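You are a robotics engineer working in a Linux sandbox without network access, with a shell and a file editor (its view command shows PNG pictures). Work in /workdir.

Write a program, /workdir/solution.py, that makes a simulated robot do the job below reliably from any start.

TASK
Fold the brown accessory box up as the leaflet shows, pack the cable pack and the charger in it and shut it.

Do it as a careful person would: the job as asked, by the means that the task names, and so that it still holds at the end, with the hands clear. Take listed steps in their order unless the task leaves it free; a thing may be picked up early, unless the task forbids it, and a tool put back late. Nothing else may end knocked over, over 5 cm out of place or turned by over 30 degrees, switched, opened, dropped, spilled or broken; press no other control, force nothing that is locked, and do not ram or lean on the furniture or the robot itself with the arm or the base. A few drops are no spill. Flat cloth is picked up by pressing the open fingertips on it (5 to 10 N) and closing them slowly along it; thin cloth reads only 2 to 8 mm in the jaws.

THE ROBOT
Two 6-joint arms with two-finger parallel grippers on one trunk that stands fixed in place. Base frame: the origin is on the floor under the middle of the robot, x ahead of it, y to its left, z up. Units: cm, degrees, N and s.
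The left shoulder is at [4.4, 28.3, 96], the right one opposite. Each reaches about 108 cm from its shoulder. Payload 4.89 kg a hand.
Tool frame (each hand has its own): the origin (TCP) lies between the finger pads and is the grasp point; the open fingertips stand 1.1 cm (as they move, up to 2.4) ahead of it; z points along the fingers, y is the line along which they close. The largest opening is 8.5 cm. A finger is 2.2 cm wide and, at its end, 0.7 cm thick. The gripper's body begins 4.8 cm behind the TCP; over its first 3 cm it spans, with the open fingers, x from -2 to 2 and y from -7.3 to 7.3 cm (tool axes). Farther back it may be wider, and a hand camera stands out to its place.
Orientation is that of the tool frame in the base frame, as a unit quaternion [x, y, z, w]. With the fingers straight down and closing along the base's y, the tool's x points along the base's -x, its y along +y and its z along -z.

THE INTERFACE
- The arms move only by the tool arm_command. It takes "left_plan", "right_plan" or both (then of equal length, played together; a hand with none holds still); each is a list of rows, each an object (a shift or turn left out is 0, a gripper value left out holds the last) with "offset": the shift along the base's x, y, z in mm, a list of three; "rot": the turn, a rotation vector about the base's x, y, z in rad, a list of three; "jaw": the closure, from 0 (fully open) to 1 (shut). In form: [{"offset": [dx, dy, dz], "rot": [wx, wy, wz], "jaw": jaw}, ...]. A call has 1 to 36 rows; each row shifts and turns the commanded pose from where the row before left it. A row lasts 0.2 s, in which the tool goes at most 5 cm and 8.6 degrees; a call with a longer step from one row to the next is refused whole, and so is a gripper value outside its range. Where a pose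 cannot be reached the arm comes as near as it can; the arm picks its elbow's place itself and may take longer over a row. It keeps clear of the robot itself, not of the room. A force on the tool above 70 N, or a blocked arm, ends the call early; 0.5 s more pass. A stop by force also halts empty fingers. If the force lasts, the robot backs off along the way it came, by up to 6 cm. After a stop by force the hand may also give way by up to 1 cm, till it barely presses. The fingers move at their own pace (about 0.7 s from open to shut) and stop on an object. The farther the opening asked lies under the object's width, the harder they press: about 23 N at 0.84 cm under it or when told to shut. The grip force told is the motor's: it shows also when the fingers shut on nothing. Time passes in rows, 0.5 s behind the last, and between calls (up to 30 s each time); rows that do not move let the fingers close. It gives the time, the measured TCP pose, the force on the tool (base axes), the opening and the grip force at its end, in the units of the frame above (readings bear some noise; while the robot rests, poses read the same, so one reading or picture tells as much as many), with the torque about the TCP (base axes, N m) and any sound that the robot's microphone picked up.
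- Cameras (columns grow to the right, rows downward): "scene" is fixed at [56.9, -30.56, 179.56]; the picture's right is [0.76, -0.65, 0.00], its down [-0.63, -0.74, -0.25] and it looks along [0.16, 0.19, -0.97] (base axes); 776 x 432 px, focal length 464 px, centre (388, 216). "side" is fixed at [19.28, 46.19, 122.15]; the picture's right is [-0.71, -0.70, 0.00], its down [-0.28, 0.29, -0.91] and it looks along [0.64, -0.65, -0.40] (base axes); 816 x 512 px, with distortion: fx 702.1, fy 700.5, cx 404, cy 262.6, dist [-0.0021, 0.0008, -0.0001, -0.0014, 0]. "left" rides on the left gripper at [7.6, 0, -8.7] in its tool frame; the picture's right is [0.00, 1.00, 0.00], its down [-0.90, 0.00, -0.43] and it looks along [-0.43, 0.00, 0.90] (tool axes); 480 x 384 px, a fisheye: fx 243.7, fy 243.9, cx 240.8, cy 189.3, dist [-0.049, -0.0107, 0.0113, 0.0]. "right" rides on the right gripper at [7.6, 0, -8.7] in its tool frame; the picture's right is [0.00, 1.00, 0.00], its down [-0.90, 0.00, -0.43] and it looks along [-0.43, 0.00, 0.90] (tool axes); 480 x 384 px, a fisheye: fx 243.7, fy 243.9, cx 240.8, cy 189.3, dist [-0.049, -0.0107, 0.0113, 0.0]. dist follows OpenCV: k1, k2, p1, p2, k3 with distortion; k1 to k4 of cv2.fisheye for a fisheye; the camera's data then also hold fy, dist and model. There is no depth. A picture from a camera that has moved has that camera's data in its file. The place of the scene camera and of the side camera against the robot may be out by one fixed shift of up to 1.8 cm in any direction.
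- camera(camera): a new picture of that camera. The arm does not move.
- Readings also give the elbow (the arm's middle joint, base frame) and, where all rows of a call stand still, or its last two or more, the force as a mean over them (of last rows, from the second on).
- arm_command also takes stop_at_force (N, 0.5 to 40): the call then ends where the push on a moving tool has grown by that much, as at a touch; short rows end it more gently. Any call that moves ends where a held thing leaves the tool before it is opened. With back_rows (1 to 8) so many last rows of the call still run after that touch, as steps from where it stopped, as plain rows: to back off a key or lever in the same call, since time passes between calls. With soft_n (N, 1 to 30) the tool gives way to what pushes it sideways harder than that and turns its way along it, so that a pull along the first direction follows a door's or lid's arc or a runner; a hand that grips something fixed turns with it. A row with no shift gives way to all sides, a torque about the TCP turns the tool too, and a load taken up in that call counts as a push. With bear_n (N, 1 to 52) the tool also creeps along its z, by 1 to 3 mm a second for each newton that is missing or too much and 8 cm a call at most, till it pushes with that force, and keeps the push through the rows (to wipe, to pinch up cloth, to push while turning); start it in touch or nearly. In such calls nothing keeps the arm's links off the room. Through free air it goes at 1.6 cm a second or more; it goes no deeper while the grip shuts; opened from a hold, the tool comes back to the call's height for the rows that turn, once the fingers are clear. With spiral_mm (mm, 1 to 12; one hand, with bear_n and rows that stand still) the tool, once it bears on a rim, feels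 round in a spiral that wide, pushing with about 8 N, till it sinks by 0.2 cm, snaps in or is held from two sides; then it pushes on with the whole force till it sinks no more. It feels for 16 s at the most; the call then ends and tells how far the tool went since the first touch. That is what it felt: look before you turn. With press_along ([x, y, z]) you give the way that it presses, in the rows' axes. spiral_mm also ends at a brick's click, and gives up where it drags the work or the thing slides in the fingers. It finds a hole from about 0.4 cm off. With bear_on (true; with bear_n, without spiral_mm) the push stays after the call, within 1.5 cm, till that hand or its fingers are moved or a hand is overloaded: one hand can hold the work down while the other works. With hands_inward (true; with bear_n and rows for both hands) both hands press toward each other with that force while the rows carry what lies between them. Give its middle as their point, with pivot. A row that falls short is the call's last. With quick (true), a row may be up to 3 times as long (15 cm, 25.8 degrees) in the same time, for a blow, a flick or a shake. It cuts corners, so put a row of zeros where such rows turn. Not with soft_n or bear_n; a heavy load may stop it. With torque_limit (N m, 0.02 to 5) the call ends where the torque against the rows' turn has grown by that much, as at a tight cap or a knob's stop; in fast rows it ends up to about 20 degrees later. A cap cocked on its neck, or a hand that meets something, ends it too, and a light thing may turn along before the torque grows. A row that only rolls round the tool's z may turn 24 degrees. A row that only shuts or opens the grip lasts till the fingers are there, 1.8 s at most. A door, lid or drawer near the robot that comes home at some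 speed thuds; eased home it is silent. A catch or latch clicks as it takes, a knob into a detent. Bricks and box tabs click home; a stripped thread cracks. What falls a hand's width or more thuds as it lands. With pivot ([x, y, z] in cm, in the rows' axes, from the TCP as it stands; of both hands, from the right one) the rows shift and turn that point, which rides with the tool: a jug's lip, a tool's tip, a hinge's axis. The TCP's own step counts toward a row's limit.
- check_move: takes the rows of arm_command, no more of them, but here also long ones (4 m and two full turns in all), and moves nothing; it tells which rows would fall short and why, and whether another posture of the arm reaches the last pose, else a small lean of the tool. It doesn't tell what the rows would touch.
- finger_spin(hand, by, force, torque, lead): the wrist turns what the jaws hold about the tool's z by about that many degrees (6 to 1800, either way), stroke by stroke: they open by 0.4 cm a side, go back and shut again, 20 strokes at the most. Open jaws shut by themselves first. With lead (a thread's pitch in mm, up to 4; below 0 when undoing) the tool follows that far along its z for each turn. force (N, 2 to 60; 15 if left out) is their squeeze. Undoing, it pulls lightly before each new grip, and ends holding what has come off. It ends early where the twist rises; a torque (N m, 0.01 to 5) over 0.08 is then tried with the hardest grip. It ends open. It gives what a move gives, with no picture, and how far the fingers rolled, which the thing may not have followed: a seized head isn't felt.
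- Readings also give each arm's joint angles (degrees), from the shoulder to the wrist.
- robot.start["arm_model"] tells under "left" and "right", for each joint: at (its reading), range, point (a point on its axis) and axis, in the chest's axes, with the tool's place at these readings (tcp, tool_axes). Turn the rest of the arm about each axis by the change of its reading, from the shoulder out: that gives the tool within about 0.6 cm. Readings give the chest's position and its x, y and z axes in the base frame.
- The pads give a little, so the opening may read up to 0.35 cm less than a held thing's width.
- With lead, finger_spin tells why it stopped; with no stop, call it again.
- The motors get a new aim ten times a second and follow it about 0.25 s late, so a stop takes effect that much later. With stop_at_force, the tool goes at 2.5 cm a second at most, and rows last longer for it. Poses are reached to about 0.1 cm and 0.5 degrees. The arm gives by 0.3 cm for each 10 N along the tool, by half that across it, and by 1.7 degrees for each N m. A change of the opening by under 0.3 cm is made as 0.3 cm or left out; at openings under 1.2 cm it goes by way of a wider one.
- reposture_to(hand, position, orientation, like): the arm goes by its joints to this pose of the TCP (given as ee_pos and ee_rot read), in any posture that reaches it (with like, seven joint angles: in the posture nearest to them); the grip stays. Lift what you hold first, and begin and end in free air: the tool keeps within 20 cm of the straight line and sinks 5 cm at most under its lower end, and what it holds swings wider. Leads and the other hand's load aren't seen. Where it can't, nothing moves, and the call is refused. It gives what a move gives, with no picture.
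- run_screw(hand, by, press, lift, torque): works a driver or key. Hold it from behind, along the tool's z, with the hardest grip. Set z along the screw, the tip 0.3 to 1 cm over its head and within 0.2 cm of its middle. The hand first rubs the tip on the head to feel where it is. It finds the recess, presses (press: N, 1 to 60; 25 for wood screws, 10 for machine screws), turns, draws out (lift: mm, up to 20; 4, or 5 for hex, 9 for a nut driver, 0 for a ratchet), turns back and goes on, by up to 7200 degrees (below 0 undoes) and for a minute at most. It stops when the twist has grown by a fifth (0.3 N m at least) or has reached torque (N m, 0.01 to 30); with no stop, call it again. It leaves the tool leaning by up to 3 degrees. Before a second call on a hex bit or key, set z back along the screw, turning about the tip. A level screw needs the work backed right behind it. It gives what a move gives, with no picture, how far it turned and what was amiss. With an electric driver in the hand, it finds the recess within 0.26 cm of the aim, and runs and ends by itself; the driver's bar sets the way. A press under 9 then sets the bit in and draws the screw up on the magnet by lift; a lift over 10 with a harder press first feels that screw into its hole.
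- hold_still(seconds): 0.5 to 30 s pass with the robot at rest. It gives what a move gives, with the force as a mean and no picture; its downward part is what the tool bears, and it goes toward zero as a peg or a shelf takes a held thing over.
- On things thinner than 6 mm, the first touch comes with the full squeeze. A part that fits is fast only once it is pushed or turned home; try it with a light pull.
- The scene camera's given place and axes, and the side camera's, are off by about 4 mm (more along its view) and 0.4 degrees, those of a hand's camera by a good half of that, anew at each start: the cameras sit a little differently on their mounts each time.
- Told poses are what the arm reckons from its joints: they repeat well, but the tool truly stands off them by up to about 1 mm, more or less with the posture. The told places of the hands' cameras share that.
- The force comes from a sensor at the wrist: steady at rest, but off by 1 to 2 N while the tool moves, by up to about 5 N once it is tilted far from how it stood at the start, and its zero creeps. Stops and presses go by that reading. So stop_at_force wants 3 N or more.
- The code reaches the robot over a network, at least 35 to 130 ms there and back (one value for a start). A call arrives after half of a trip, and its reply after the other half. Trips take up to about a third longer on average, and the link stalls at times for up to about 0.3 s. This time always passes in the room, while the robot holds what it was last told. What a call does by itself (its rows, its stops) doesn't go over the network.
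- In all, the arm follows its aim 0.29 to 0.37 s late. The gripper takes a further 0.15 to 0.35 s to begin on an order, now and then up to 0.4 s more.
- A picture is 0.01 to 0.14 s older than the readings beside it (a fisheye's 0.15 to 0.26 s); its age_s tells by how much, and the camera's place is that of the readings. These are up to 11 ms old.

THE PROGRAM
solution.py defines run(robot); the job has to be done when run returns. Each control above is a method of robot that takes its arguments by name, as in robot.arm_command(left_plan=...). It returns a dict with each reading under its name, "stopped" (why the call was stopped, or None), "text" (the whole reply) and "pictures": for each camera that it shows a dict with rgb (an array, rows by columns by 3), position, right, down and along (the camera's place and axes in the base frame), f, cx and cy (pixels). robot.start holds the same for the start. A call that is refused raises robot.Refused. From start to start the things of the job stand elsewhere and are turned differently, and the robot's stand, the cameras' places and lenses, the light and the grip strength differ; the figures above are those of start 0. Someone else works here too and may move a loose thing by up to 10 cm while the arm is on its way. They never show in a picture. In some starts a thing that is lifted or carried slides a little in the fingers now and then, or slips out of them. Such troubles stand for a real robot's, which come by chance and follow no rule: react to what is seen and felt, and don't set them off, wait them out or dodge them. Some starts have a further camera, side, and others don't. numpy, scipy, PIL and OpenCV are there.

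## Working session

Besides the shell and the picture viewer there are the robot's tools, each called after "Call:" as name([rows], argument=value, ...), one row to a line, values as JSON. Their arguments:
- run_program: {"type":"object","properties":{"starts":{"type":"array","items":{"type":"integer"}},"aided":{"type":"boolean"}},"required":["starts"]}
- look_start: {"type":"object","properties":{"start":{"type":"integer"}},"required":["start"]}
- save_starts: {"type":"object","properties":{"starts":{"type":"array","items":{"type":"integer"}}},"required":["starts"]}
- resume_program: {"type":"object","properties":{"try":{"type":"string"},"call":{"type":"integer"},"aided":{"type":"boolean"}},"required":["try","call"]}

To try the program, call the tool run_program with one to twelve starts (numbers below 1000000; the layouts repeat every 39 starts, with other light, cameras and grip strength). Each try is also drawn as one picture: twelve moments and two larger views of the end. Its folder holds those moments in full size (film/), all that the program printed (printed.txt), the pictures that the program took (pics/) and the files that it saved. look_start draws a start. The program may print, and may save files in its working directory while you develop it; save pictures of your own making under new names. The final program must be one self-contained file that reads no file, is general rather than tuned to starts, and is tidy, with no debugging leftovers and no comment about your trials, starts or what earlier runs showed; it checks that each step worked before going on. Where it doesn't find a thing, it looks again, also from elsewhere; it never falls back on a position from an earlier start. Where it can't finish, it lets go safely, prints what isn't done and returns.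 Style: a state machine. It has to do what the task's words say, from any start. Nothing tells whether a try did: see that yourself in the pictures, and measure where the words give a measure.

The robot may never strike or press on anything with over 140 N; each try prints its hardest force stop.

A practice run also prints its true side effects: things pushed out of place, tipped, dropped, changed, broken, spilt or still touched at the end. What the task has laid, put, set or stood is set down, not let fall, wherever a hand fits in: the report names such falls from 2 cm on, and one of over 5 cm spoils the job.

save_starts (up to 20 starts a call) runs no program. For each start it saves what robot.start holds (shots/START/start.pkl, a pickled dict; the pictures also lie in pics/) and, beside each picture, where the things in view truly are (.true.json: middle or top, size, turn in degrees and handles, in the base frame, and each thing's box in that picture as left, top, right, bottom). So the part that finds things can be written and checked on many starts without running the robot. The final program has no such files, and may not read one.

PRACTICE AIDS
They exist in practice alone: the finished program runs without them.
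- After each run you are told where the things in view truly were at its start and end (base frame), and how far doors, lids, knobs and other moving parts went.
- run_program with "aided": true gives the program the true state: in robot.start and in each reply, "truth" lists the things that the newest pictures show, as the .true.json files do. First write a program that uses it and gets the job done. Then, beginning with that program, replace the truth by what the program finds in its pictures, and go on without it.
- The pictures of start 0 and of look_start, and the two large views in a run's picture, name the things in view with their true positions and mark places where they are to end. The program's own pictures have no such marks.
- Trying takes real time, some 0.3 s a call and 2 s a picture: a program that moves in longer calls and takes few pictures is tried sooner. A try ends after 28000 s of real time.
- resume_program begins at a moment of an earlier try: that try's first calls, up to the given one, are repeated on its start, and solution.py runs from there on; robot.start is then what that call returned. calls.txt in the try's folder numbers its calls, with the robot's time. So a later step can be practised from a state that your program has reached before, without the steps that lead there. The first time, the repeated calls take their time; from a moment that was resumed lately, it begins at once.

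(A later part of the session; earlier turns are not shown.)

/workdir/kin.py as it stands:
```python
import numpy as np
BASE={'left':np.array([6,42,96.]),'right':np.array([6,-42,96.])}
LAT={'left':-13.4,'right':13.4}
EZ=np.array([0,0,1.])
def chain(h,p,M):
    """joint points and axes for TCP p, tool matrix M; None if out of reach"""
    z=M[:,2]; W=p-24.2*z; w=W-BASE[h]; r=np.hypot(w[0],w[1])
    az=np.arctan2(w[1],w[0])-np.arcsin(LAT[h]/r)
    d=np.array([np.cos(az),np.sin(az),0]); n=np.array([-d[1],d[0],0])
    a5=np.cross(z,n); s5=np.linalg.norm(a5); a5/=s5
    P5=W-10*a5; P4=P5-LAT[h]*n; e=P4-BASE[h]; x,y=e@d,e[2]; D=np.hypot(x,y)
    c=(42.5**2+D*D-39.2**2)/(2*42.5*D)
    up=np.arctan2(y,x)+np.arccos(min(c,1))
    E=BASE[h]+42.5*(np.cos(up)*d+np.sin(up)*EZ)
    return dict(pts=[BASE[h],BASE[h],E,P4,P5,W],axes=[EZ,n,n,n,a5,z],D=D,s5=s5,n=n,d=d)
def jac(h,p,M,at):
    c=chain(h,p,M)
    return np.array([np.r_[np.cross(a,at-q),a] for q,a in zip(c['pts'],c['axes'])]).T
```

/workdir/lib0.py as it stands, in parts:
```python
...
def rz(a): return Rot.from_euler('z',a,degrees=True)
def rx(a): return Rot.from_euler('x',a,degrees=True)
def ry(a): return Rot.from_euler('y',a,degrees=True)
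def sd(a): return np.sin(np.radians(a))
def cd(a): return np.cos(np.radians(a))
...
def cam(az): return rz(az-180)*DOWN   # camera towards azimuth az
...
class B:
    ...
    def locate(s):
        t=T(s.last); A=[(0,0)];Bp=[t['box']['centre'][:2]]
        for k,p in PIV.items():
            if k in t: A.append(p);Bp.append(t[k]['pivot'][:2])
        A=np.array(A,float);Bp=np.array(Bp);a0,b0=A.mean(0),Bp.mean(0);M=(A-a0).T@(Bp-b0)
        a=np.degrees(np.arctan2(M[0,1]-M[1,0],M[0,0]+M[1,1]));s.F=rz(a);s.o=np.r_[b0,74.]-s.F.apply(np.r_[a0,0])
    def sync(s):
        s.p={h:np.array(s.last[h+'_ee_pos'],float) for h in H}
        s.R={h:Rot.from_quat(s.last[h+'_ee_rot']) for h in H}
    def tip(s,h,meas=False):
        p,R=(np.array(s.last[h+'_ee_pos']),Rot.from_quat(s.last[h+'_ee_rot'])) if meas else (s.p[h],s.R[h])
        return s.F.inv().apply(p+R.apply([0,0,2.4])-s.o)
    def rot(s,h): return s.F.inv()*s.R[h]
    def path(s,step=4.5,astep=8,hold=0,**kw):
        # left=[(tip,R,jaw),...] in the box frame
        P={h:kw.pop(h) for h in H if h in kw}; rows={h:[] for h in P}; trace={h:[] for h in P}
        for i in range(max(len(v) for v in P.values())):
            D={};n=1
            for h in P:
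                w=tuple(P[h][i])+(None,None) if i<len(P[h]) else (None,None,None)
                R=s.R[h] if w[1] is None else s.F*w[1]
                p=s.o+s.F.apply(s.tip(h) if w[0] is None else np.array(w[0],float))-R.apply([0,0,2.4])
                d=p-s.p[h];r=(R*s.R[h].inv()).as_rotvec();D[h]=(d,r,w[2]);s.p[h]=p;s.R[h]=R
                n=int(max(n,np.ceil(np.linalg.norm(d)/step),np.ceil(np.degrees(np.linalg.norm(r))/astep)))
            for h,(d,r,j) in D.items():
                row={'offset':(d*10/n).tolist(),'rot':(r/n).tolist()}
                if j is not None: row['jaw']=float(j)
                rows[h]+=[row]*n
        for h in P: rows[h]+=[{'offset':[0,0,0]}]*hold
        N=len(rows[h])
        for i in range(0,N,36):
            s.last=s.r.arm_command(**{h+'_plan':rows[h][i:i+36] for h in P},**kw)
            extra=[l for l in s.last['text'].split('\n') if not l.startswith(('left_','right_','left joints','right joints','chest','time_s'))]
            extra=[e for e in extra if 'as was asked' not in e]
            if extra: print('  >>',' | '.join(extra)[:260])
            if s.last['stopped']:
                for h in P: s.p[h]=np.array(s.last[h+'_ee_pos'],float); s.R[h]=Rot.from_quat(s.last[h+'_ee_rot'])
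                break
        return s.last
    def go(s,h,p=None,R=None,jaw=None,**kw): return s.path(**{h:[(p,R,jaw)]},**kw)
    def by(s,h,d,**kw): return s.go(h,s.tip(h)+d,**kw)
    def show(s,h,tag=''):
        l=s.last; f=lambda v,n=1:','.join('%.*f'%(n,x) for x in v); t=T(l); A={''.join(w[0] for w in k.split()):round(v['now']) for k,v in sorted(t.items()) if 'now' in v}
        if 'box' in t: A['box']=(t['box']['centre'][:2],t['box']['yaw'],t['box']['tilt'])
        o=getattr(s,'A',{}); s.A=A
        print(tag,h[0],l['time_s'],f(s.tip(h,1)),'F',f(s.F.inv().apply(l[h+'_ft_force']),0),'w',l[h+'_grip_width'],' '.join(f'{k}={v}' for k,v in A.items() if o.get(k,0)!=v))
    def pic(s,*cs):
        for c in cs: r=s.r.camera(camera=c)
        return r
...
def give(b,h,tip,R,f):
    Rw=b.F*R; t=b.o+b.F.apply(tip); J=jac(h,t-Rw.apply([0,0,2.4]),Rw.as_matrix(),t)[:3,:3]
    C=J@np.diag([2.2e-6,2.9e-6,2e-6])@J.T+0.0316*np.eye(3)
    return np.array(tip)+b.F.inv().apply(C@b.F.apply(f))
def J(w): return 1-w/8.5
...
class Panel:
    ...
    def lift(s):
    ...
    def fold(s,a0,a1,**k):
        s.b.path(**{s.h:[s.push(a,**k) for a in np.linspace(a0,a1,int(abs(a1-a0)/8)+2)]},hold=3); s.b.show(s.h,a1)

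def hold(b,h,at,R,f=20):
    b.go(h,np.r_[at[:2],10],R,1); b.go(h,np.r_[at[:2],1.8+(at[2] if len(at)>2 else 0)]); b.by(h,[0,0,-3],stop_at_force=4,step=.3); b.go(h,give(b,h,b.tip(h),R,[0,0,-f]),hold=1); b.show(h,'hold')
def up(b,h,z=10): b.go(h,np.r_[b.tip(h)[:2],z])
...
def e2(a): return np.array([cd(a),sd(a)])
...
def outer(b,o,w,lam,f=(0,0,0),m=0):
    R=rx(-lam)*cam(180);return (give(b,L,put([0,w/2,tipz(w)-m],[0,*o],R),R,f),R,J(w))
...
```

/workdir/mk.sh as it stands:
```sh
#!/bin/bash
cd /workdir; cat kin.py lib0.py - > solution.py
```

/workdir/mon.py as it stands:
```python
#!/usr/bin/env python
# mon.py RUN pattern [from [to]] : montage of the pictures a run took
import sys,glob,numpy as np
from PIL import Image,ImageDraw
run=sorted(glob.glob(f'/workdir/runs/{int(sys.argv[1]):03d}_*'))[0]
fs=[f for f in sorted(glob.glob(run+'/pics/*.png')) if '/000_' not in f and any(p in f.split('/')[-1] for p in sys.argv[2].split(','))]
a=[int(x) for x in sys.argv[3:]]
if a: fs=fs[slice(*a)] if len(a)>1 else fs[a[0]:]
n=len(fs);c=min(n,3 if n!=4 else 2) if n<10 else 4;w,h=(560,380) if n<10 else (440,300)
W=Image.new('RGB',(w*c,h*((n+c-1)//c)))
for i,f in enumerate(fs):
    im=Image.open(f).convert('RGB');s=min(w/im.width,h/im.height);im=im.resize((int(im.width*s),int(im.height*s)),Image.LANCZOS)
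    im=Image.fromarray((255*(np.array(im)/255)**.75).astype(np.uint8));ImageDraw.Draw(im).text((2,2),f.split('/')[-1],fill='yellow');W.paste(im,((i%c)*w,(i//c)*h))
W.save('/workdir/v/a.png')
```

Call:
resume_program(try="runs/018_start19", call=52, aided=true)

```text
start 19: the program ran to its end; ended at 187 s after 18 calls; force stops 0; side effects: ab box is still touched; picture: runs/024_start19/film.png
truly, at the start (base frame, cm): brown accessory box middle [67.8, -17.6, 74.1], turned -178.0 degrees; cable pack middle [75.3, 26.3, 75.0], turned 67.0 degrees; brown accessory box inside top [67.8, -17.7, 74.3], turned -178.0 degrees; charger middle [62.7, 13.4, 75.1], turned 91.0 degrees; brown accessory box lid middle [68.5, -38.7, 74.1], turned to 0.0 degrees (shut 90.0, open 0.0); brown accessory box back wall middle [68.2, -28.4, 74.1], turned to -0.0 degrees (shut 90.0, open 0.0); brown accessory box lid flap middle [68.9, -48.5, 74.1], turned to 0.0 degrees (shut 90.0, open 0.0); brown accessory box right lid wing middle [56.8, -39.4, 74.1], turned to 0.0 degrees (shut 90.0, open 0.0); brown accessory box left lid wing middle [80.3, -38.6, 74.1], turned to 0.0 degrees (shut 90.0, open 0.0); brown accessory box right back ear middle [55.4, -28.8, 74.1], turned to 0.0 degrees (shut 90.0, open 0.0); brown accessory box left back ear middle [80.9, -27.8, 74.1], turned to 0.0 degrees (shut 90.0, open 0.0); brown accessory box right side middle [54.9, -18.0, 74.1], turned to 0.0 degrees (shut 90.0, open 0.0); brown accessory box left side middle [80.6, -17.1, 74.1], turned to 0.0 degrees (shut 90.0, open 0.0); brown accessory box inner wall middle [67.1, -0.8, 74.1], turned to -0.0 degrees (shut 90.0, open 0.0); brown accessory box wall top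 middle [67.2, -3.8, 74.1], turned to -0.0 degrees (shut 90.0, open 0.0); brown accessory box front wall middle [67.3, -6.7, 74.1], turned to -0.0 degrees (shut 90.0, open 0.0)
truly, at the end (base frame, cm): brown accessory box middle [68.5, -16.7, 74.1], turned -175.0 degrees; cable pack middle [75.3, 26.3, 75.0], turned 67.0 degrees; brown accessory box inside top [68.5, -16.9, 74.3], turned -175.0 degrees; charger middle [62.7, 13.4, 75.1], turned 91.0 degrees; brown accessory box back wall middle [69.5, -27.5, 74.2], turned to 0.0 degrees (shut 90.0, open 0.0); brown accessory box right back ear middle [61.8, -25.3, 77.1], turned to 88.1 degrees (shut 90.0, open 0.0); brown accessory box left back ear middle [76.7, -24.1, 77.0], turned to 84.9 degrees (shut 90.0, open 0.0); brown accessory box right side middle [58.2, -17.7, 76.8], turned to 84.4 degrees (shut 90.0, open 0.0); brown accessory box left side middle [78.9, -15.8, 76.8], turned to 85.0 degrees (shut 90.0, open 0.0); brown accessory box inner wall middle [67.0, -0.1, 74.2], turned to 0.0 degrees (shut 90.0, open 0.0); brown accessory box wall top middle [67.2, -3.0, 74.1], turned to -0.0 degrees (shut 90.0, open 0.0); brown accessory box front wall middle [67.5, -6.0, 74.2], turned to 0.0 degrees (shut 90.0, open 0.0); brown accessory box right front ear middle [60.3, -9.5, 77.1], turned to 87.9 degrees (shut 90.0, open 0.0); brown accessory box left front ear middle [75.2, -8.1, 77.0], turned to 86.6 degrees (shut 90.0, open 0.0); brown accessory box lid middle [70.5, -37.8, 74.2], turned to -0.0 degrees (shut 90.0, open 0.0); brown accessory box right lid wing middle [58.8, -39.2, 74.2], turned to 0.1 degrees (shut 90.0, open 0.0)
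truly, parts that move: brown accessory box lid turns from 90 (shut) to 0 (open) degrees: 0 at the start, 0 to 0 on the way, -0 at the end; brown accessory box back wall turns from 90 (shut) to 0 (open) degrees: -0 at the start, -0 to -0 on the way, 0 at the end; brown accessory box lid flap turns from 90 (shut) to 0 (open) degrees: 0 at the start, 0 to 0 on the way, 0 at the end; brown accessory box right lid wing turns from 90 (shut) to 0 (open) degrees: 0 at the start, 0 to 0.1 on the way, 0.1 at the end; brown accessory box left lid wing turns from 90 (shut) to 0 (open) degrees: 0 at the start, 0 to 0.1 on the way, 0.1 at the end; brown accessory box right back ear turns from 90 (shut) to 0 (open) degrees: 0 at the start, 0 to 88.2 on the way, 88.1 at the end; brown accessory box left back ear turns from 90 (shut) to 0 (open) degrees: 0 at the start, 0 to 84.9 on the way, 84.9 at the end; brown accessory box right side turns from 90 (shut) to 0 (open) degrees: 0 at the start, 0 to 84.4 on the way, 84.4 at the end
resumed r 143.6 -0.9,-3.8,0.7 F 1,-0,20 w 0.0 lbe=85 lfe=87 ls=85 rbe=88 rfe=88 rs=84 box=([68.5, -16.7], -175.0, 0)
hold r 150.1 -0.0,-3.0,0.7 F -2,-0,22 w 0.0 
after left move r 150.9 -0.0,-3.0,0.7 F -2,-0,22 w 0.0 
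after left guarded r 152.1 -0.0,-3.0,0.7 F -2,-0,22 w 0.0 
after left still rows r 158.9 -0.0,-3.0,0.7 F -2,-0,22 w 0.0 
after sleep r 165.7 -0.0,-3.0,0.7 F -2,-0,22 w 0.0 
after camera r 166.6 -0.0,-3.0,0.7 F -1,0,22 w 0.0 
after hold_still r 173.2 -0.0,-3.0,0.7 F -2,-0,22 w 0.0 
next r 174.0 -0.0,-3.0,0.7 F -2,-0,22 w 0.0 
after hold_still r 180.6 -0.0,-3.0,0.7 F -1,-0,22 w 0.0 
next r 181.4 -0.0,-3.0,0.7 F -1,-0,22 w 0.0 
after left touch r 185.5 -0.0,-3.0,0.7 F 2,0,2 w 0.0 
next r 186.8 -0.0,-3.0,0.7 F 1,-0,3 w 0.0
```

```bash
cd /workdir && python - <<'E'
s=open('lib0.py').read()
s=s.replace("                for h in P: s.p[h]=np.array(s.last[h+'_ee_pos'],float); s.R[h]=Rot.from_quat(s.last[h+'_ee_rot'])\n                break",
"""                old={h:(s.tip(h),s.rot(h)) for h in H if h not in P}; s.sync(); l=s.last
                for h in old:
                    if np.linalg.norm(old[h][0]-s.tip(h))>.3: s.go(h,*old[h])
                s.last=dict(s.last,stopped=l['stopped']); break""")
open('lib0.py','w').write(s)
E
sed -n '/^def run/,$p' runs/023_start19/solution.py | sed 's/b.go(L,\[su\*10,4,4\],step=.2,stop_at_force=8)/b.go(L,give(b,L,[su*11.4,4,4],b.rot(L),[-su*7,0,0]),step=.4,hold=4)/' | ./mk.sh
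```

```text
(no output)
```

Call:
resume_program(try="runs/018_start19", call=52, aided=true)

```text
start 19: the program ran to its end; ended at 229 s after 46 calls; force stops 0; side effects: ab box is still touched; ab box inner is still touched; picture: runs/025_start19/film.png
truly, at the start (base frame, cm): brown accessory box middle [67.8, -17.6, 74.1], turned -178.0 degrees; cable pack middle [75.3, 26.3, 75.0], turned 67.0 degrees; brown accessory box inside top [67.8, -17.7, 74.3], turned -178.0 degrees; charger middle [62.7, 13.4, 75.1], turned 91.0 degrees; brown accessory box lid middle [68.5, -38.7, 74.1], turned to 0.0 degrees (shut 90.0, open 0.0); brown accessory box back wall middle [68.2, -28.4, 74.1], turned to -0.0 degrees (shut 90.0, open 0.0); brown accessory box lid flap middle [68.9, -48.5, 74.1], turned to 0.0 degrees (shut 90.0, open 0.0); brown accessory box right lid wing middle [56.8, -39.4, 74.1], turned to 0.0 degrees (shut 90.0, open 0.0); brown accessory box left lid wing middle [80.3, -38.6, 74.1], turned to 0.0 degrees (shut 90.0, open 0.0); brown accessory box right back ear middle [55.4, -28.8, 74.1], turned to 0.0 degrees (shut 90.0, open 0.0); brown accessory box left back ear middle [80.9, -27.8, 74.1], turned to 0.0 degrees (shut 90.0, open 0.0); brown accessory box right side middle [54.9, -18.0, 74.1], turned to 0.0 degrees (shut 90.0, open 0.0); brown accessory box left side middle [80.6, -17.1, 74.1], turned to 0.0 degrees (shut 90.0, open 0.0); brown accessory box inner wall middle [67.1, -0.8, 74.1], turned to -0.0 degrees (shut 90.0, open 0.0); brown accessory box wall top middle [67.2, -3.8, 74.1], turned to -0.0 degrees (shut 90.0, open 0.0); brown accessory box front wall middle [67.3, -6.7, 74.1], turned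 to -0.0 degrees (shut 90.0, open 0.0)
truly, at the end (base frame, cm): brown accessory box middle [68.5, -16.8, 74.1], turned -174.0 degrees; cable pack middle [75.3, 26.3, 75.0], turned 67.0 degrees; brown accessory box inside top [68.5, -17.0, 74.3], turned -174.0 degrees; charger middle [62.7, 13.4, 75.1], turned 91.0 degrees; brown accessory box wall top middle [67.7, -8.9, 79.4], turned to 94.4 degrees (shut 90.0, open 0.0); brown accessory box inner wall middle [67.9, -10.7, 77.3], turned to 52.0 degrees (shut 90.0, open 0.0); brown accessory box front wall middle [67.7, -8.6, 76.8], turned to 88.4 degrees (shut 90.0, open 0.0); brown accessory box back wall middle [69.5, -27.6, 74.1], turned to 0.0 degrees (shut 90.0, open 0.0); brown accessory box right back ear middle [62.1, -25.4, 76.7], turned to 88.1 degrees (shut 90.0, open 0.0); brown accessory box left back ear middle [76.5, -24.2, 76.8], turned to 84.8 degrees (shut 90.0, open 0.0); brown accessory box right side middle [58.4, -17.8, 76.8], turned to 91.3 degrees (shut 90.0, open 0.0); brown accessory box left side middle [78.6, -15.8, 76.8], turned to 90.0 degrees (shut 90.0, open 0.0); brown accessory box lid middle [70.6, -37.9, 74.1], turned to -0.0 degrees (shut 90.0, open 0.0); brown accessory box right lid wing middle [58.9, -39.3, 74.2], turned to 0.1 degrees (shut 90.0, open 0.0); brown accessory box left lid wing middle [82.3, -37.0, 74.2], turned to 0.1 degrees (shut 90.0, open 0.0); brown accessory box lid flap middle [71.5, -47.7, 74.2], turned to 0.0 degrees (shut 90.0, open 0.0)
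truly, parts that move: brown accessory box lid turns from 90 (shut) to 0 (open) degrees: 0 at the start, 0 to 0 on the way, -0 at the end; brown accessory box back wall turns from 90 (shut) to 0 (open) degrees: -0 at the start, -0 to -0 on the way, 0 at the end; brown accessory box lid flap turns from 90 (shut) to 0 (open) degrees: 0 at the start, 0 to 0 on the way, 0 at the end; brown accessory box right lid wing turns from 90 (shut) to 0 (open) degrees: 0 at the start, 0 to 0.1 on the way, 0.1 at the end; brown accessory box left lid wing turns from 90 (shut) to 0 (open) degrees: 0 at the start, 0 to 0.1 on the way, 0.1 at the end; brown accessory box right back ear turns from 90 (shut) to 0 (open) degrees: 0 at the start, 0 to 88.2 on the way, 88.1 at the end; brown accessory box left back ear turns from 90 (shut) to 0 (open) degrees: 0 at the start, 0 to 84.9 on the way, 84.8 at the end; brown accessory box right side turns from 90 (shut) to 0 (open) degrees: 0 at the start, 0 to 92 on the way, 91.3 at the end
 l 150.1 -11.4,4.0,4.1 F -8,1,2 w 0.0 lbe=85 lfe=87 ls=85 rbe=88 rfe=88 rs=92 box=([68.5, -16.7], -175.0, 0)
 l 152.2 -13.0,4.0,10.0 F 1,-0,0 w 0.0 
 l 159.5 11.4,4.1,4.0 F 8,-0,1 w 0.0 ls=92 box=([68.4, -16.7], -174.0, 0)
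 l 161.5 13.0,4.0,10.0 F 0,-0,-1 w 0.0 
 l 171.9 -0.0,12.4,8.7 F 1,3,1 w 1.99 fw=65 iw=7 lfe=88 ls=90 rfe=89 wt=8
 l 174.2 0.0,8.8,9.6 F 0,2,2 w 1.99 fw=88 iw=6 lfe=90 rfe=90 wt=7 box=([68.5, -16.7], -174.0, 0)
40 l 176.7 0.0,6.3,8.6 F 1,4,1 w 1.99 fw=90 iw=13 wt=31
70 l 178.5 -0.0,5.1,6.9 F 1,3,3 w 1.99 wt=62
90 l 180.3 0.0,3.7,5.8 F 0,5,7 w 1.99 iw=19 wt=72
100 l 181.8 -0.0,2.8,5.1 F 0,3,6 w 1.99 iw=28 wt=74 box=([68.5, -16.8], -174.0, 0)
120 l 183.2 -0.0,3.2,3.7 F 0,-1,4 w 1.99 fw=89 iw=24 rs=91 wt=97
140 l 184.7 -0.0,3.9,2.7 F 1,-5,3 w 1.99 iw=42 wt=98 box=([68.5, -16.7], -174.0, 0)
rel l 194.3 0.0,5.1,11.0 F 0,0,0 w 1.99 fw=51 iw=22 lfe=87 rfe=88 wt=57
over l 211.7 -0.0,6.1,5.1 F 0,2,3 w 4.77 fw=88 lfe=90 rfe=90 box=([68.5, -16.9], -174.0, 0)
(95, 4.6, 21) l 213.6 -0.0,6.1,4.3 F 1,2,2 w 4.67 fw=86 iw=26 lfe=89 wt=74
(110, 4.3, 16) l 215.2 -0.0,6.2,3.7 F 1,1,2 w 4.41 iw=28 wt=83
(125, 3.8, 14) l 216.7 0.0,6.5,3.2 F 0,0,4 w 3.84 iw=37 wt=88
  >> stopped in row 5 (left hand): the held thing left the tool; the commanded pose is now the measured one
(140, 3.1, 15) l 219.2 -0.0,6.6,2.8 F 2,-2,1 w 3.25 fw=88 iw=44 lfe=90 wt=91
  >> stopped in row 4 (left hand): the held thing left the tool; the commanded pose is now the measured one
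(155, 2.3, 13) l 221.8 -0.0,7.1,2.7 F 2,-2,1 w 2.36 fw=89 iw=54 wt=97
(168, 1.6, 7) l 223.2 -0.0,7.3,2.6 F -0,-6,5 w 1.92 iw=63 box=([68.5, -16.8], -174.0, 0)
(180, 1.0, 3) l 224.7 -0.0,7.3,2.7 F 1,-12,6 w 1.88 
sq l 226.5 -0.0,7.3,2.7 F 1,-11,6 w 1.88 iw=64 wt=96
open l 229.2 -0.0,7.3,2.9 F 1,-1,3 w 3.0 fw=88 iw=52 wt=94
```

```bash
cd /workdir && grep -n "211.7" runs/025_start19/calls.txt; cat >> lib0.py <<'E'
def book2(f,r1,lam):
    i=np.array([7.5,5.47])+r1*e2(90+f)+.15*e2(f); dv=8.3-i[0]
    return np.array([8.3,i[1]-dv*sd(lam)/cd(lam)]),dv/cd(lam)
E
./mk.sh <<'E'
def run(robot):
    b=B(robot); b.locate()
    for f,r1,lam in((95,3.9,20),(110,4.1,12),(125,4.2,6),(140,4.3,0),(150,4.4,-3),(160,4.5,-5)):
        o,w=book2(f,r1,lam); W=[outer(b,o,w,lam,[0,0,-2*sd(f)])]; b.path(left=W,step=.3,astep=4,hold=2)
        if b.last['stopped']: b.path(left=W,step=.3,astep=4,hold=2)
        b.show(L,(f,round(float(w),1),round(lam)))
    b.pic('left')
    for w,lam in((2.1,-4),(1.6,-2),(1.2,0),(.9,0)):
        W=[outer(b,o,w,lam)]; b.path(left=W,step=.1,hold=2)
        if b.last['stopped']: b.path(left=W,step=.3,astep=4,hold=2)
        b.show(L,(w,b.last['left_finger_force']))
    b.go(L,jaw=1,hold=5); b.show(L,'sq'); b.go(L,jaw=J(3),hold=3); b.show(L,'open'); b.pic('left','side')
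E
```

```text
85:85 211.7 s arm_command
```

Call:
resume_program(try="runs/025_start19", call=85, aided=true)

```text
start 19: the program ran to its end; ended at 235 s after 17 calls; force stops 0; side effects: ab box is still touched; picture: runs/026_start19/film.png
truly, at the start (base frame, cm): brown accessory box middle [67.8, -17.6, 74.1], turned -178.0 degrees; cable pack middle [75.3, 26.3, 75.0], turned 67.0 degrees; brown accessory box inside top [67.8, -17.7, 74.3], turned -178.0 degrees; charger middle [62.7, 13.4, 75.1], turned 91.0 degrees; brown accessory box lid middle [68.5, -38.7, 74.1], turned to 0.0 degrees (shut 90.0, open 0.0); brown accessory box back wall middle [68.2, -28.4, 74.1], turned to -0.0 degrees (shut 90.0, open 0.0); brown accessory box lid flap middle [68.9, -48.5, 74.1], turned to 0.0 degrees (shut 90.0, open 0.0); brown accessory box right lid wing middle [56.8, -39.4, 74.1], turned to 0.0 degrees (shut 90.0, open 0.0); brown accessory box left lid wing middle [80.3, -38.6, 74.1], turned to 0.0 degrees (shut 90.0, open 0.0); brown accessory box right back ear middle [55.4, -28.8, 74.1], turned to 0.0 degrees (shut 90.0, open 0.0); brown accessory box left back ear middle [80.9, -27.8, 74.1], turned to 0.0 degrees (shut 90.0, open 0.0); brown accessory box right side middle [54.9, -18.0, 74.1], turned to 0.0 degrees (shut 90.0, open 0.0); brown accessory box left side middle [80.6, -17.1, 74.1], turned to 0.0 degrees (shut 90.0, open 0.0); brown accessory box inner wall middle [67.1, -0.8, 74.1], turned to -0.0 degrees (shut 90.0, open 0.0); brown accessory box wall top middle [67.2, -3.8, 74.1], turned to -0.0 degrees (shut 90.0, open 0.0); brown accessory box front wall middle [67.3, -6.7, 74.1], turned to -0.0 degrees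 (shut 90.0, open 0.0)
truly, at the end (base frame, cm): brown accessory box middle [68.5, -16.9, 74.1], turned -174.0 degrees; cable pack middle [75.3, 26.3, 75.0], turned 67.0 degrees; brown accessory box inside top [68.5, -17.0, 74.3], turned -174.0 degrees; charger middle [62.7, 13.4, 75.1], turned 91.0 degrees; brown accessory box wall top middle [67.7, -9.1, 79.5], turned to 78.6 degrees (shut 90.0, open 0.0); brown accessory box inner wall middle [67.8, -9.4, 77.0], turned to 100.5 degrees (shut 90.0, open 0.0); brown accessory box front wall middle [67.7, -8.7, 76.8], turned to 89.6 degrees (shut 90.0, open 0.0); brown accessory box back wall middle [69.6, -27.7, 74.1], turned to 0.0 degrees (shut 90.0, open 0.0); brown accessory box right back ear middle [62.2, -25.5, 76.7], turned to 88.1 degrees (shut 90.0, open 0.0); brown accessory box left back ear middle [76.5, -24.2, 76.8], turned to 84.8 degrees (shut 90.0, open 0.0); brown accessory box right side middle [58.5, -17.9, 76.8], turned to 91.3 degrees (shut 90.0, open 0.0); brown accessory box left side middle [78.6, -15.9, 76.8], turned to 90.0 degrees (shut 90.0, open 0.0); brown accessory box lid middle [70.6, -37.9, 74.1], turned to -0.0 degrees (shut 90.0, open 0.0); brown accessory box right lid wing middle [58.9, -39.4, 74.2], turned to 0.1 degrees (shut 90.0, open 0.0); brown accessory box left lid wing middle [82.3, -37.1, 74.2], turned to 0.1 degrees (shut 90.0, open 0.0); brown accessory box lid flap middle [71.5, -47.7, 74.2], turned to 0.0 degrees (shut 90.0, open 0.0)
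truly, parts that move: brown accessory box lid turns from 90 (shut) to 0 (open) degrees: 0 at the start, 0 to 0 on the way, -0 at the end; brown accessory box back wall turns from 90 (shut) to 0 (open) degrees: -0 at the start, -0 to -0 on the way, 0 at the end; brown accessory box lid flap turns from 90 (shut) to 0 (open) degrees: 0 at the start, 0 to 0 on the way, 0 at the end; brown accessory box right lid wing turns from 90 (shut) to 0 (open) degrees: 0 at the start, 0 to 0.1 on the way, 0.1 at the end; brown accessory box left lid wing turns from 90 (shut) to 0 (open) degrees: 0 at the start, 0 to 0.1 on the way, 0.1 at the end; brown accessory box right back ear turns from 90 (shut) to 0 (open) degrees: 0 at the start, 0 to 88.2 on the way, 88.1 at the end; brown accessory box left back ear turns from 90 (shut) to 0 (open) degrees: 0 at the start, 0 to 84.9 on the way, 84.8 at the end; brown accessory box right side turns from 90 (shut) to 0 (open) degrees: 0 at the start, 0 to 92 on the way, 91.3 at the end
(95, 5.0, 20) l 213.6 0.0,5.9,4.1 F -1,2,1 w 5.07 fw=88 iw=26 lbe=85 lfe=90 ls=90 rbe=88 rfe=90 rs=91 wt=73 box=([68.5, -16.9], -174.0, 0)
(110, 4.8, 12) l 215.2 0.0,6.0,3.5 F 1,1,2 w 4.81 fw=89 iw=28 wt=82
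(125, 4.4, 6) l 216.8 0.1,6.2,2.9 F 1,1,4 w 4.2 fw=90 iw=32 wt=91
  >> stopped in row 4 (left hand): the held thing left the tool; the commanded pose is now the measured one
(140, 3.7, 0) l 220.6 0.1,6.4,2.3 F 1,1,5 w 3.76 iw=38 wt=97
(150, 3.1, -3) l 222.0 0.0,6.8,2.0 F 1,1,7 w 3.29 iw=47 wt=98
(160, 2.5, -5) l 223.4 0.1,7.2,1.8 F -0,6,10 w 2.72 iw=59
(2.1, 14.9) l 225.1 0.1,7.2,1.8 F 2,-3,7 w 2.56 iw=61 wt=97
(1.6, 11.6) l 227.5 0.1,7.4,1.9 F 2,-2,6 w 1.96 iw=82 wt=82
(1.2, 13.3) l 229.2 0.1,7.5,1.9 F 1,-3,8 w 1.63 fw=89 iw=91 wt=78
(0.9, 18.4) l 231.0 0.1,7.6,1.9 F 1,-6,8 w 1.48 iw=98 wt=74
sq l 233.1 0.1,7.9,1.9 F 2,0,8 w 0.91 fw=90 iw=109 wt=71
open l 235.3 0.0,7.9,1.8 F 1,0,0 w 3.04 iw=100 wt=78
```

```bash
cd /workdir && tail -3 runs/026_start19/calls.txt; ./mk.sh <<'E'
def run(robot):
    b=B(robot); b.locate()
    up(b,L,9); b.go(L,[0,7.8,9],cam(90),1); b.go(L,[0,7.8,7]); b.by(L,[0,0,-3],stop_at_force=4,step=.3); t=b.tip(L); b.show(L)
    for f in(15,25,35,45):
        b.go(L,give(b,L,t,cam(90),[0,0,-f]),hold=1); b.show(L,f)
    print(b.last['text'][-300:], [k for k in b.last])
    robot.hold_still(seconds=6); up(b,L,10); b.show(L,'off'); b.pic('left','side')
    up(b,R_,10); b.go(R_,[-17,-25,10],cam(180)); b.go(L,[0,-10,12],cam(90))
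    b.last=dict(b.last,truth=b.pic('scene')['truth'])
    hold(b,L,[0,-17],rx(-25)*ry(-5)*cam(90),22)
    for su in(-1,1):
        w=Panel(b,R_,(su*9.7,-23.5),90+su*90,4.55,su>0); w.lift(); w.fold(90,165); robot.hold_still(seconds=6); w.fold(165,90,f=0); b.by(R_,[su*1.5,0,0]); up(b,R_); b.show(R_)
    w=Panel(b,R_,(0,-28.76),90,4.55); w.lift(); w.fold(90,115); b.pic('left','right','side'); w.fold(115,135); b.pic('left','right','side')
E
```

```text
100 235.3 s arm_command
101 235.3 s camera
102 235.4 s camera
```

Call:
resume_program(try="runs/026_start19", call=100, aided=true)

```text
start 19: the program ran to its end; ended at 330 s after 51 calls; force stops 0; side effects: ab box lid is still touched; ab box flap is still touched; picture: runs/027_start19/film.png
truly, at the start (base frame, cm): brown accessory box middle [67.8, -17.6, 74.1], turned -178.0 degrees; cable pack middle [75.3, 26.3, 75.0], turned 67.0 degrees; brown accessory box inside top [67.8, -17.7, 74.3], turned -178.0 degrees; charger middle [62.7, 13.4, 75.1], turned 91.0 degrees; brown accessory box lid middle [68.5, -38.7, 74.1], turned to 0.0 degrees (shut 90.0, open 0.0); brown accessory box back wall middle [68.2, -28.4, 74.1], turned to -0.0 degrees (shut 90.0, open 0.0); brown accessory box lid flap middle [68.9, -48.5, 74.1], turned to 0.0 degrees (shut 90.0, open 0.0); brown accessory box right lid wing middle [56.8, -39.4, 74.1], turned to 0.0 degrees (shut 90.0, open 0.0); brown accessory box left lid wing middle [80.3, -38.6, 74.1], turned to 0.0 degrees (shut 90.0, open 0.0); brown accessory box right back ear middle [55.4, -28.8, 74.1], turned to 0.0 degrees (shut 90.0, open 0.0); brown accessory box left back ear middle [80.9, -27.8, 74.1], turned to 0.0 degrees (shut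 90.0, open 0.0); brown accessory box right side middle [54.9, -18.0, 74.1], turned to 0.0 degrees (shut 90.0, open 0.0); brown accessory box left side middle [80.6, -17.1, 74.1], turned to 0.0 degrees (shut 90.0, open 0.0); brown accessory box inner wall middle [67.1, -0.8, 74.1], turned to -0.0 degrees (shut 90.0, open 0.0); brown accessory box wall top middle [67.2, -3.8, 74.1], turned to -0.0 degrees (shut 90.0, open 0.0); brown accessory box front wall middle [67.3, -6.7, 74.1], turned to -0.0 degrees (shut 90.0, open 0.0)
truly, at the end (base frame, cm): brown accessory box middle [68.7, -15.6, 74.2], turned -176.0 degrees; cable pack middle [75.3, 26.3, 75.0], turned 67.0 degrees; brown accessory box inside top [68.7, -15.7, 74.3], turned -176.0 degrees; charger middle [62.7, 13.4, 75.1], turned 91.0 degrees; brown accessory box lid flap middle [70.7, -43.4, 76.2], turned to 113.5 degrees (shut 90.0, open 0.0); brown accessory box back wall middle [69.5, -26.4, 74.1], turned to -0.0 degrees (shut 90.0, open 0.0); brown accessory box lid middle [70.2, -36.6, 74.1], turned to 0.1 degrees (shut 90.0, open 0.0); brown accessory box right back ear middle [62.1, -24.0, 76.7], turned to 87.9 degrees (shut 90.0, open 0.0); brown accessory box left back ear middle [76.5, -23.1, 76.8], turned to 84.8 degrees (shut 90.0, open 0.0); brown accessory box right lid wing middle [60.7, -37.6, 76.2], turned to 95.1 degrees (shut 90.0, open 0.0); brown accessory box left lid wing middle [81.8, -36.2, 75.0], turned to 23.5 degrees (shut 90.0, open 0.0); brown accessory box right side middle [58.7, -16.3, 76.8], turned to 91.3 degrees (shut 90.0, open 0.0); brown accessory box left side middle [78.8, -14.9, 76.8], turned to 90.0 degrees (shut 90.0, open 0.0); brown accessory box wall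 top middle [68.2, -7.7, 79.4], turned to 92.6 degrees (shut 90.0, open 0.0); brown accessory box front wall middle [68.1, -7.4, 76.8], turned to 89.5 degrees (shut 90.0, open 0.0); leaflet middle [103.6, -3.6, 87.3], turned -99.0 degrees
truly, parts that move: brown accessory box lid turns from 90 (shut) to 0 (open) degrees: 0 at the start, 0 to 0.1 on the way, 0.1 at the end; brown accessory box back wall turns from 90 (shut) to 0 (open) degrees: -0 at the start, -0 to -0 on the way, -0 at the end; brown accessory box lid flap turns from 90 (shut) to 0 (open) degrees: 0 at the start, 0 to 113.5 on the way, 113.5 at the end; brown accessory box right lid wing turns from 90 (shut) to 0 (open) degrees: 0 at the start, 0 to 160.7 on the way, 95.1 at the end; brown accessory box left lid wing turns from 90 (shut) to 0 (open) degrees: 0 at the start, 0 to 23.5 on the way, 23.5 at the end; brown accessory box right back ear turns from 90 (shut) to 0 (open) degrees: 0 at the start, 0 to 88.1 on the way, 87.9 at the end; brown accessory box left back ear turns from 90 (shut) to 0 (open) degrees: 0 at the start, 0 to 84.9 on the way, 84.8 at the end; brown accessory box right side turns from 90 (shut) to 0 (open) degrees: 0 at the start, 0 to 91.3 on the way, 91.3 at the end
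  >> heard: click, click
 l 242.9 -0.0,7.9,5.7 F -1,1,2 w 0.0 fw=90 iw=98 lbe=85 ls=90 rbe=88 rs=91 wt=81 box=([68.5, -16.9], -174.0, 0)
15 l 243.9 0.0,7.9,5.6 F 1,2,13 w 0.0 iw=96 wt=84
25 l 245.0 0.0,7.9,5.6 F 0,-0,21 w 0.0 iw=91 wt=89
35 l 246.0 0.0,7.8,5.5 F -1,-0,31 w 0.0 iw=88 wt=91
45 l 247.0 0.0,7.8,5.5 F -2,-0,40 w 0.0 iw=87 wt=92
ht_finger_force: 25.0
right_joint angles: [-3.1, 38.7, 0.0, 101.7, 138.6, 64.9, -96.2]
right_elbow: [32.59, -42.8, 129.2]
left joints allow a turn about the tool's z of: [120.0, -230.0]
chest position: [-0.15, 0.05, 96.01]
chest axes: [[1.0, 0.0, 0.0016], [0.0, 1.0, -0.0003], [-0.0016, 0.0003, 1.0]] ['stopped', 'text', 'time_s', 'left_ee_pos', 'left_ee_rot', 'left_ft_force', 'left_wrist_torque', 'left_grip_width', 'left_finger_force', 'left_joint angles', 'left_elbow', 'right_ee_pos', 'right_ee_rot', 'right_ft_force', 'right_wrist_torque', 'right_grip_width', 'right_finger_force', 'right_joint angles', 'right_elbow', "left joints allow a turn about the tool's z of", 'chest position', 'chest axes', 'truth', 'pictures']
off l 254.6 -0.4,8.1,10.0 F 0,0,0 w 0.0 wt=93
  >> left hand out of reach, approached as far as the arm can: row 5 (row 5: joint 3 at its end (1 is at the shoulder); short by 3.1 cm and 0.0 degrees)
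hold l 267.0 -0.2,-13.9,0.7 F 1,-1,22 w 0.0 
lift r 275.1 -10.9,-23.5,3.5 F -4,-1,2 w 1.99 rlw=84 box=([68.5, -16.8], -173.0, 0)
165 r 278.5 -7.5,-23.5,1.3 F 1,-0,4 w 1.99 rlw=161
90 r 288.5 -11.0,-23.5,3.5 F 0,0,-0 w 1.99 rlw=95
 r 290.4 -12.5,-23.4,10.1 F 0,0,0 w 1.99 
lift r 300.6 10.8,-23.4,3.4 F 0,0,0 w 1.99 llw=24 box=([68.6, -16.9], -176.0, 0)
165 r 304.1 7.5,-23.5,1.2 F 0,0,-0 w 1.99 
90 r 314.1 10.9,-23.5,3.6 F -0,0,0 w 1.99 
 r 315.9 12.4,-23.5,10.1 F -0,-0,-0 w 1.99 
lift r 325.5 0.0,-29.9,3.8 F -0,-4,3 w 1.99 lf=74 box=([68.7, -15.6], -176.0, 0)
115 r 327.7 -0.0,-28.5,3.4 F 1,-4,3 w 1.99 lf=94
135 r 329.9 -0.0,-27.5,2.9 F -0,-3,5 w 1.99 lf=113
```

```bash
cd /workdir && python mon.py 27 side,left,right; head -12 runs/027_start19/printed.txt | cut -c1-700
```

```text
  >> heard: click, click
 l 242.9 -0.0,7.9,5.7 F -1,1,2 w 0.0 fw=90 iw=98 lbe=85 ls=90 rbe=88 rs=91 wt=81 box=([68.5, -16.9], -174.0, 0)
15 l 243.9 0.0,7.9,5.6 F 1,2,13 w 0.0 iw=96 wt=84
25 l 245.0 0.0,7.9,5.6 F 0,-0,21 w 0.0 iw=91 wt=89
35 l 246.0 0.0,7.8,5.5 F -1,-0,31 w 0.0 iw=88 wt=91
45 l 247.0 0.0,7.8,5.5 F -2,-0,40 w 0.0 iw=87 wt=92
ht_finger_force: 25.0
right_joint angles: [-3.1, 38.7, 0.0, 101.7, 138.6, 64.9, -96.2]
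right_elbow: [32.59, -42.8, 129.2]
left joints allow a turn about the tool's z of: [120.0, -230.0]
chest position: [-0.15, 0.05, 96.01]
chest axes: [[1.0, 0.0, 0.0016], [0.0, 1.0, -0.0003], [-0.0016, 0.0003, 1.0]] ['stopped', 'text', 'time_s', 'left_ee_pos', 'left_ee_rot', 'left_ft_force', 'left_wrist_torque', 'left_grip_width', 'left_finger_force', 'left_joint angles', 'left_elbow', 'right_ee_pos', 'right_ee_rot', 'right_ft_force', 'right_wrist_torque', 'right_grip_width', 'right_finger_force', 'right_joint angles', 'right_elbow', "left joints allow a turn about the tool's z of", 'chest position', 'chest axes', 'truth', 'pictures']
```

View /workdir/v/a.png

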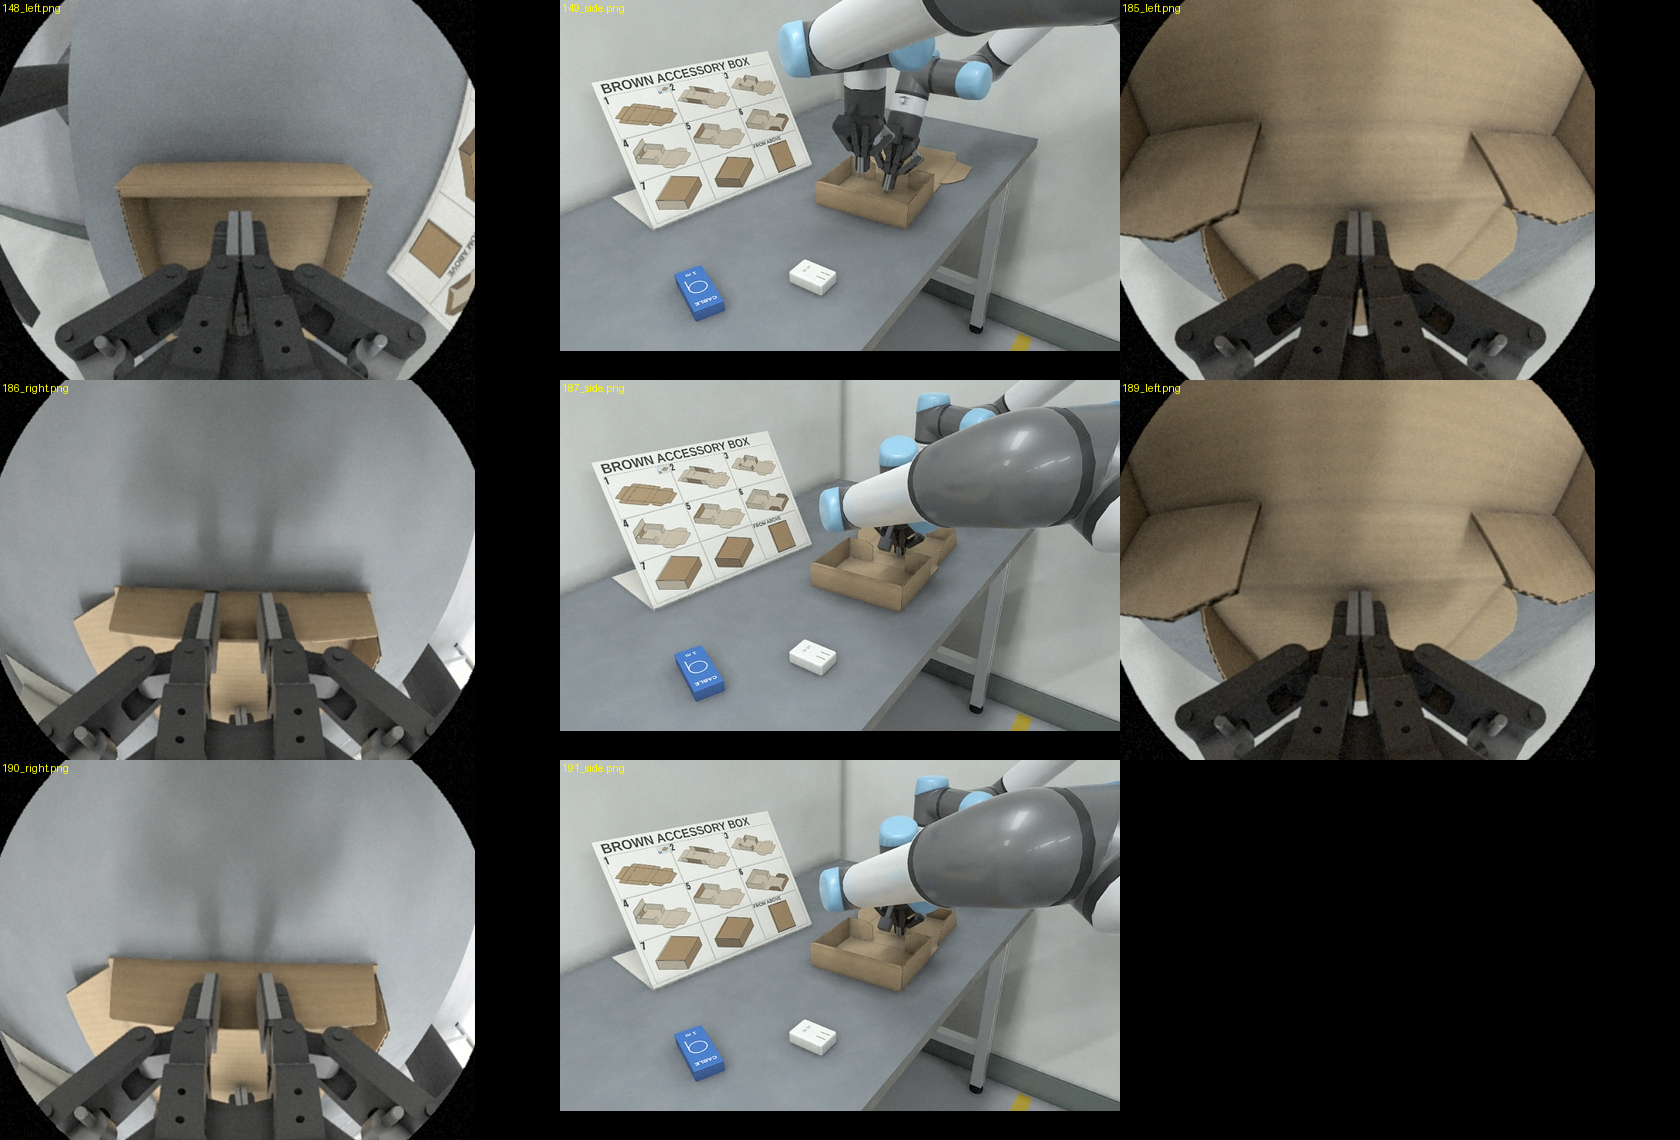

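```bash
cd /workdir && grep -n "254.6" runs/027_start19/calls.txt; ./mk.sh <<'E'
def run(robot):
    b=B(robot); b.locate()
    up(b,R_,10); b.go(R_,[-17,-25,10],cam(180)); b.go(L,[0,7.8,10],cam(180),J(3)); b.go(L,[0,7.8,3]); b.go(L,jaw=1,hold=4)
    b.go(L,[0,21,3.2],rz(-6)*cam(180),step=1); b.show(L); b.go(L,jaw=J(3),hold=3); up(b,L,10)
    b.last=dict(b.last,truth=b.pic('scene')['truth']); b.locate(); b.show(L)
    b.go(L,[0,-10,12],cam(90))
    for su in(-1,1):
        b.go(R_,[su*15,-26,10],cam(180))
        hold(b,L,[-su*2,-21.5],rx(-30)*ry(-5)*cam(90),24)
        w=Panel(b,R_,(su*9.7,-23.5),90+su*90,4.55,su>0); w.lift(); w.fold(90,160); robot.hold_still(seconds=6); w.fold(160,88,f=0); b.by(R_,[su*1.5,0,0]); up(b,R_); b.show(R_)
        up(b,L,3); b.go(R_,[0,-32,10])
    hold(b,L,[0,-17],rx(-30)*ry(-5)*cam(90),24)
    w=Panel(b,R_,(0,-28.76),90,4.55); w.lift(); w.fold(90,170); b.pic('left','right','side'); robot.hold_still(seconds=6); w.fold(170,88,f=0); b.by(R_,[0,-1.5,0]); up(b,R_); b.show(R_)
    up(b,L,10); b.go(L,[0,7.8,10],rx(-20)*cam(90));  b.pic('left','right','scene')
E
```

```text
111:111 254.6 s arm_command
```

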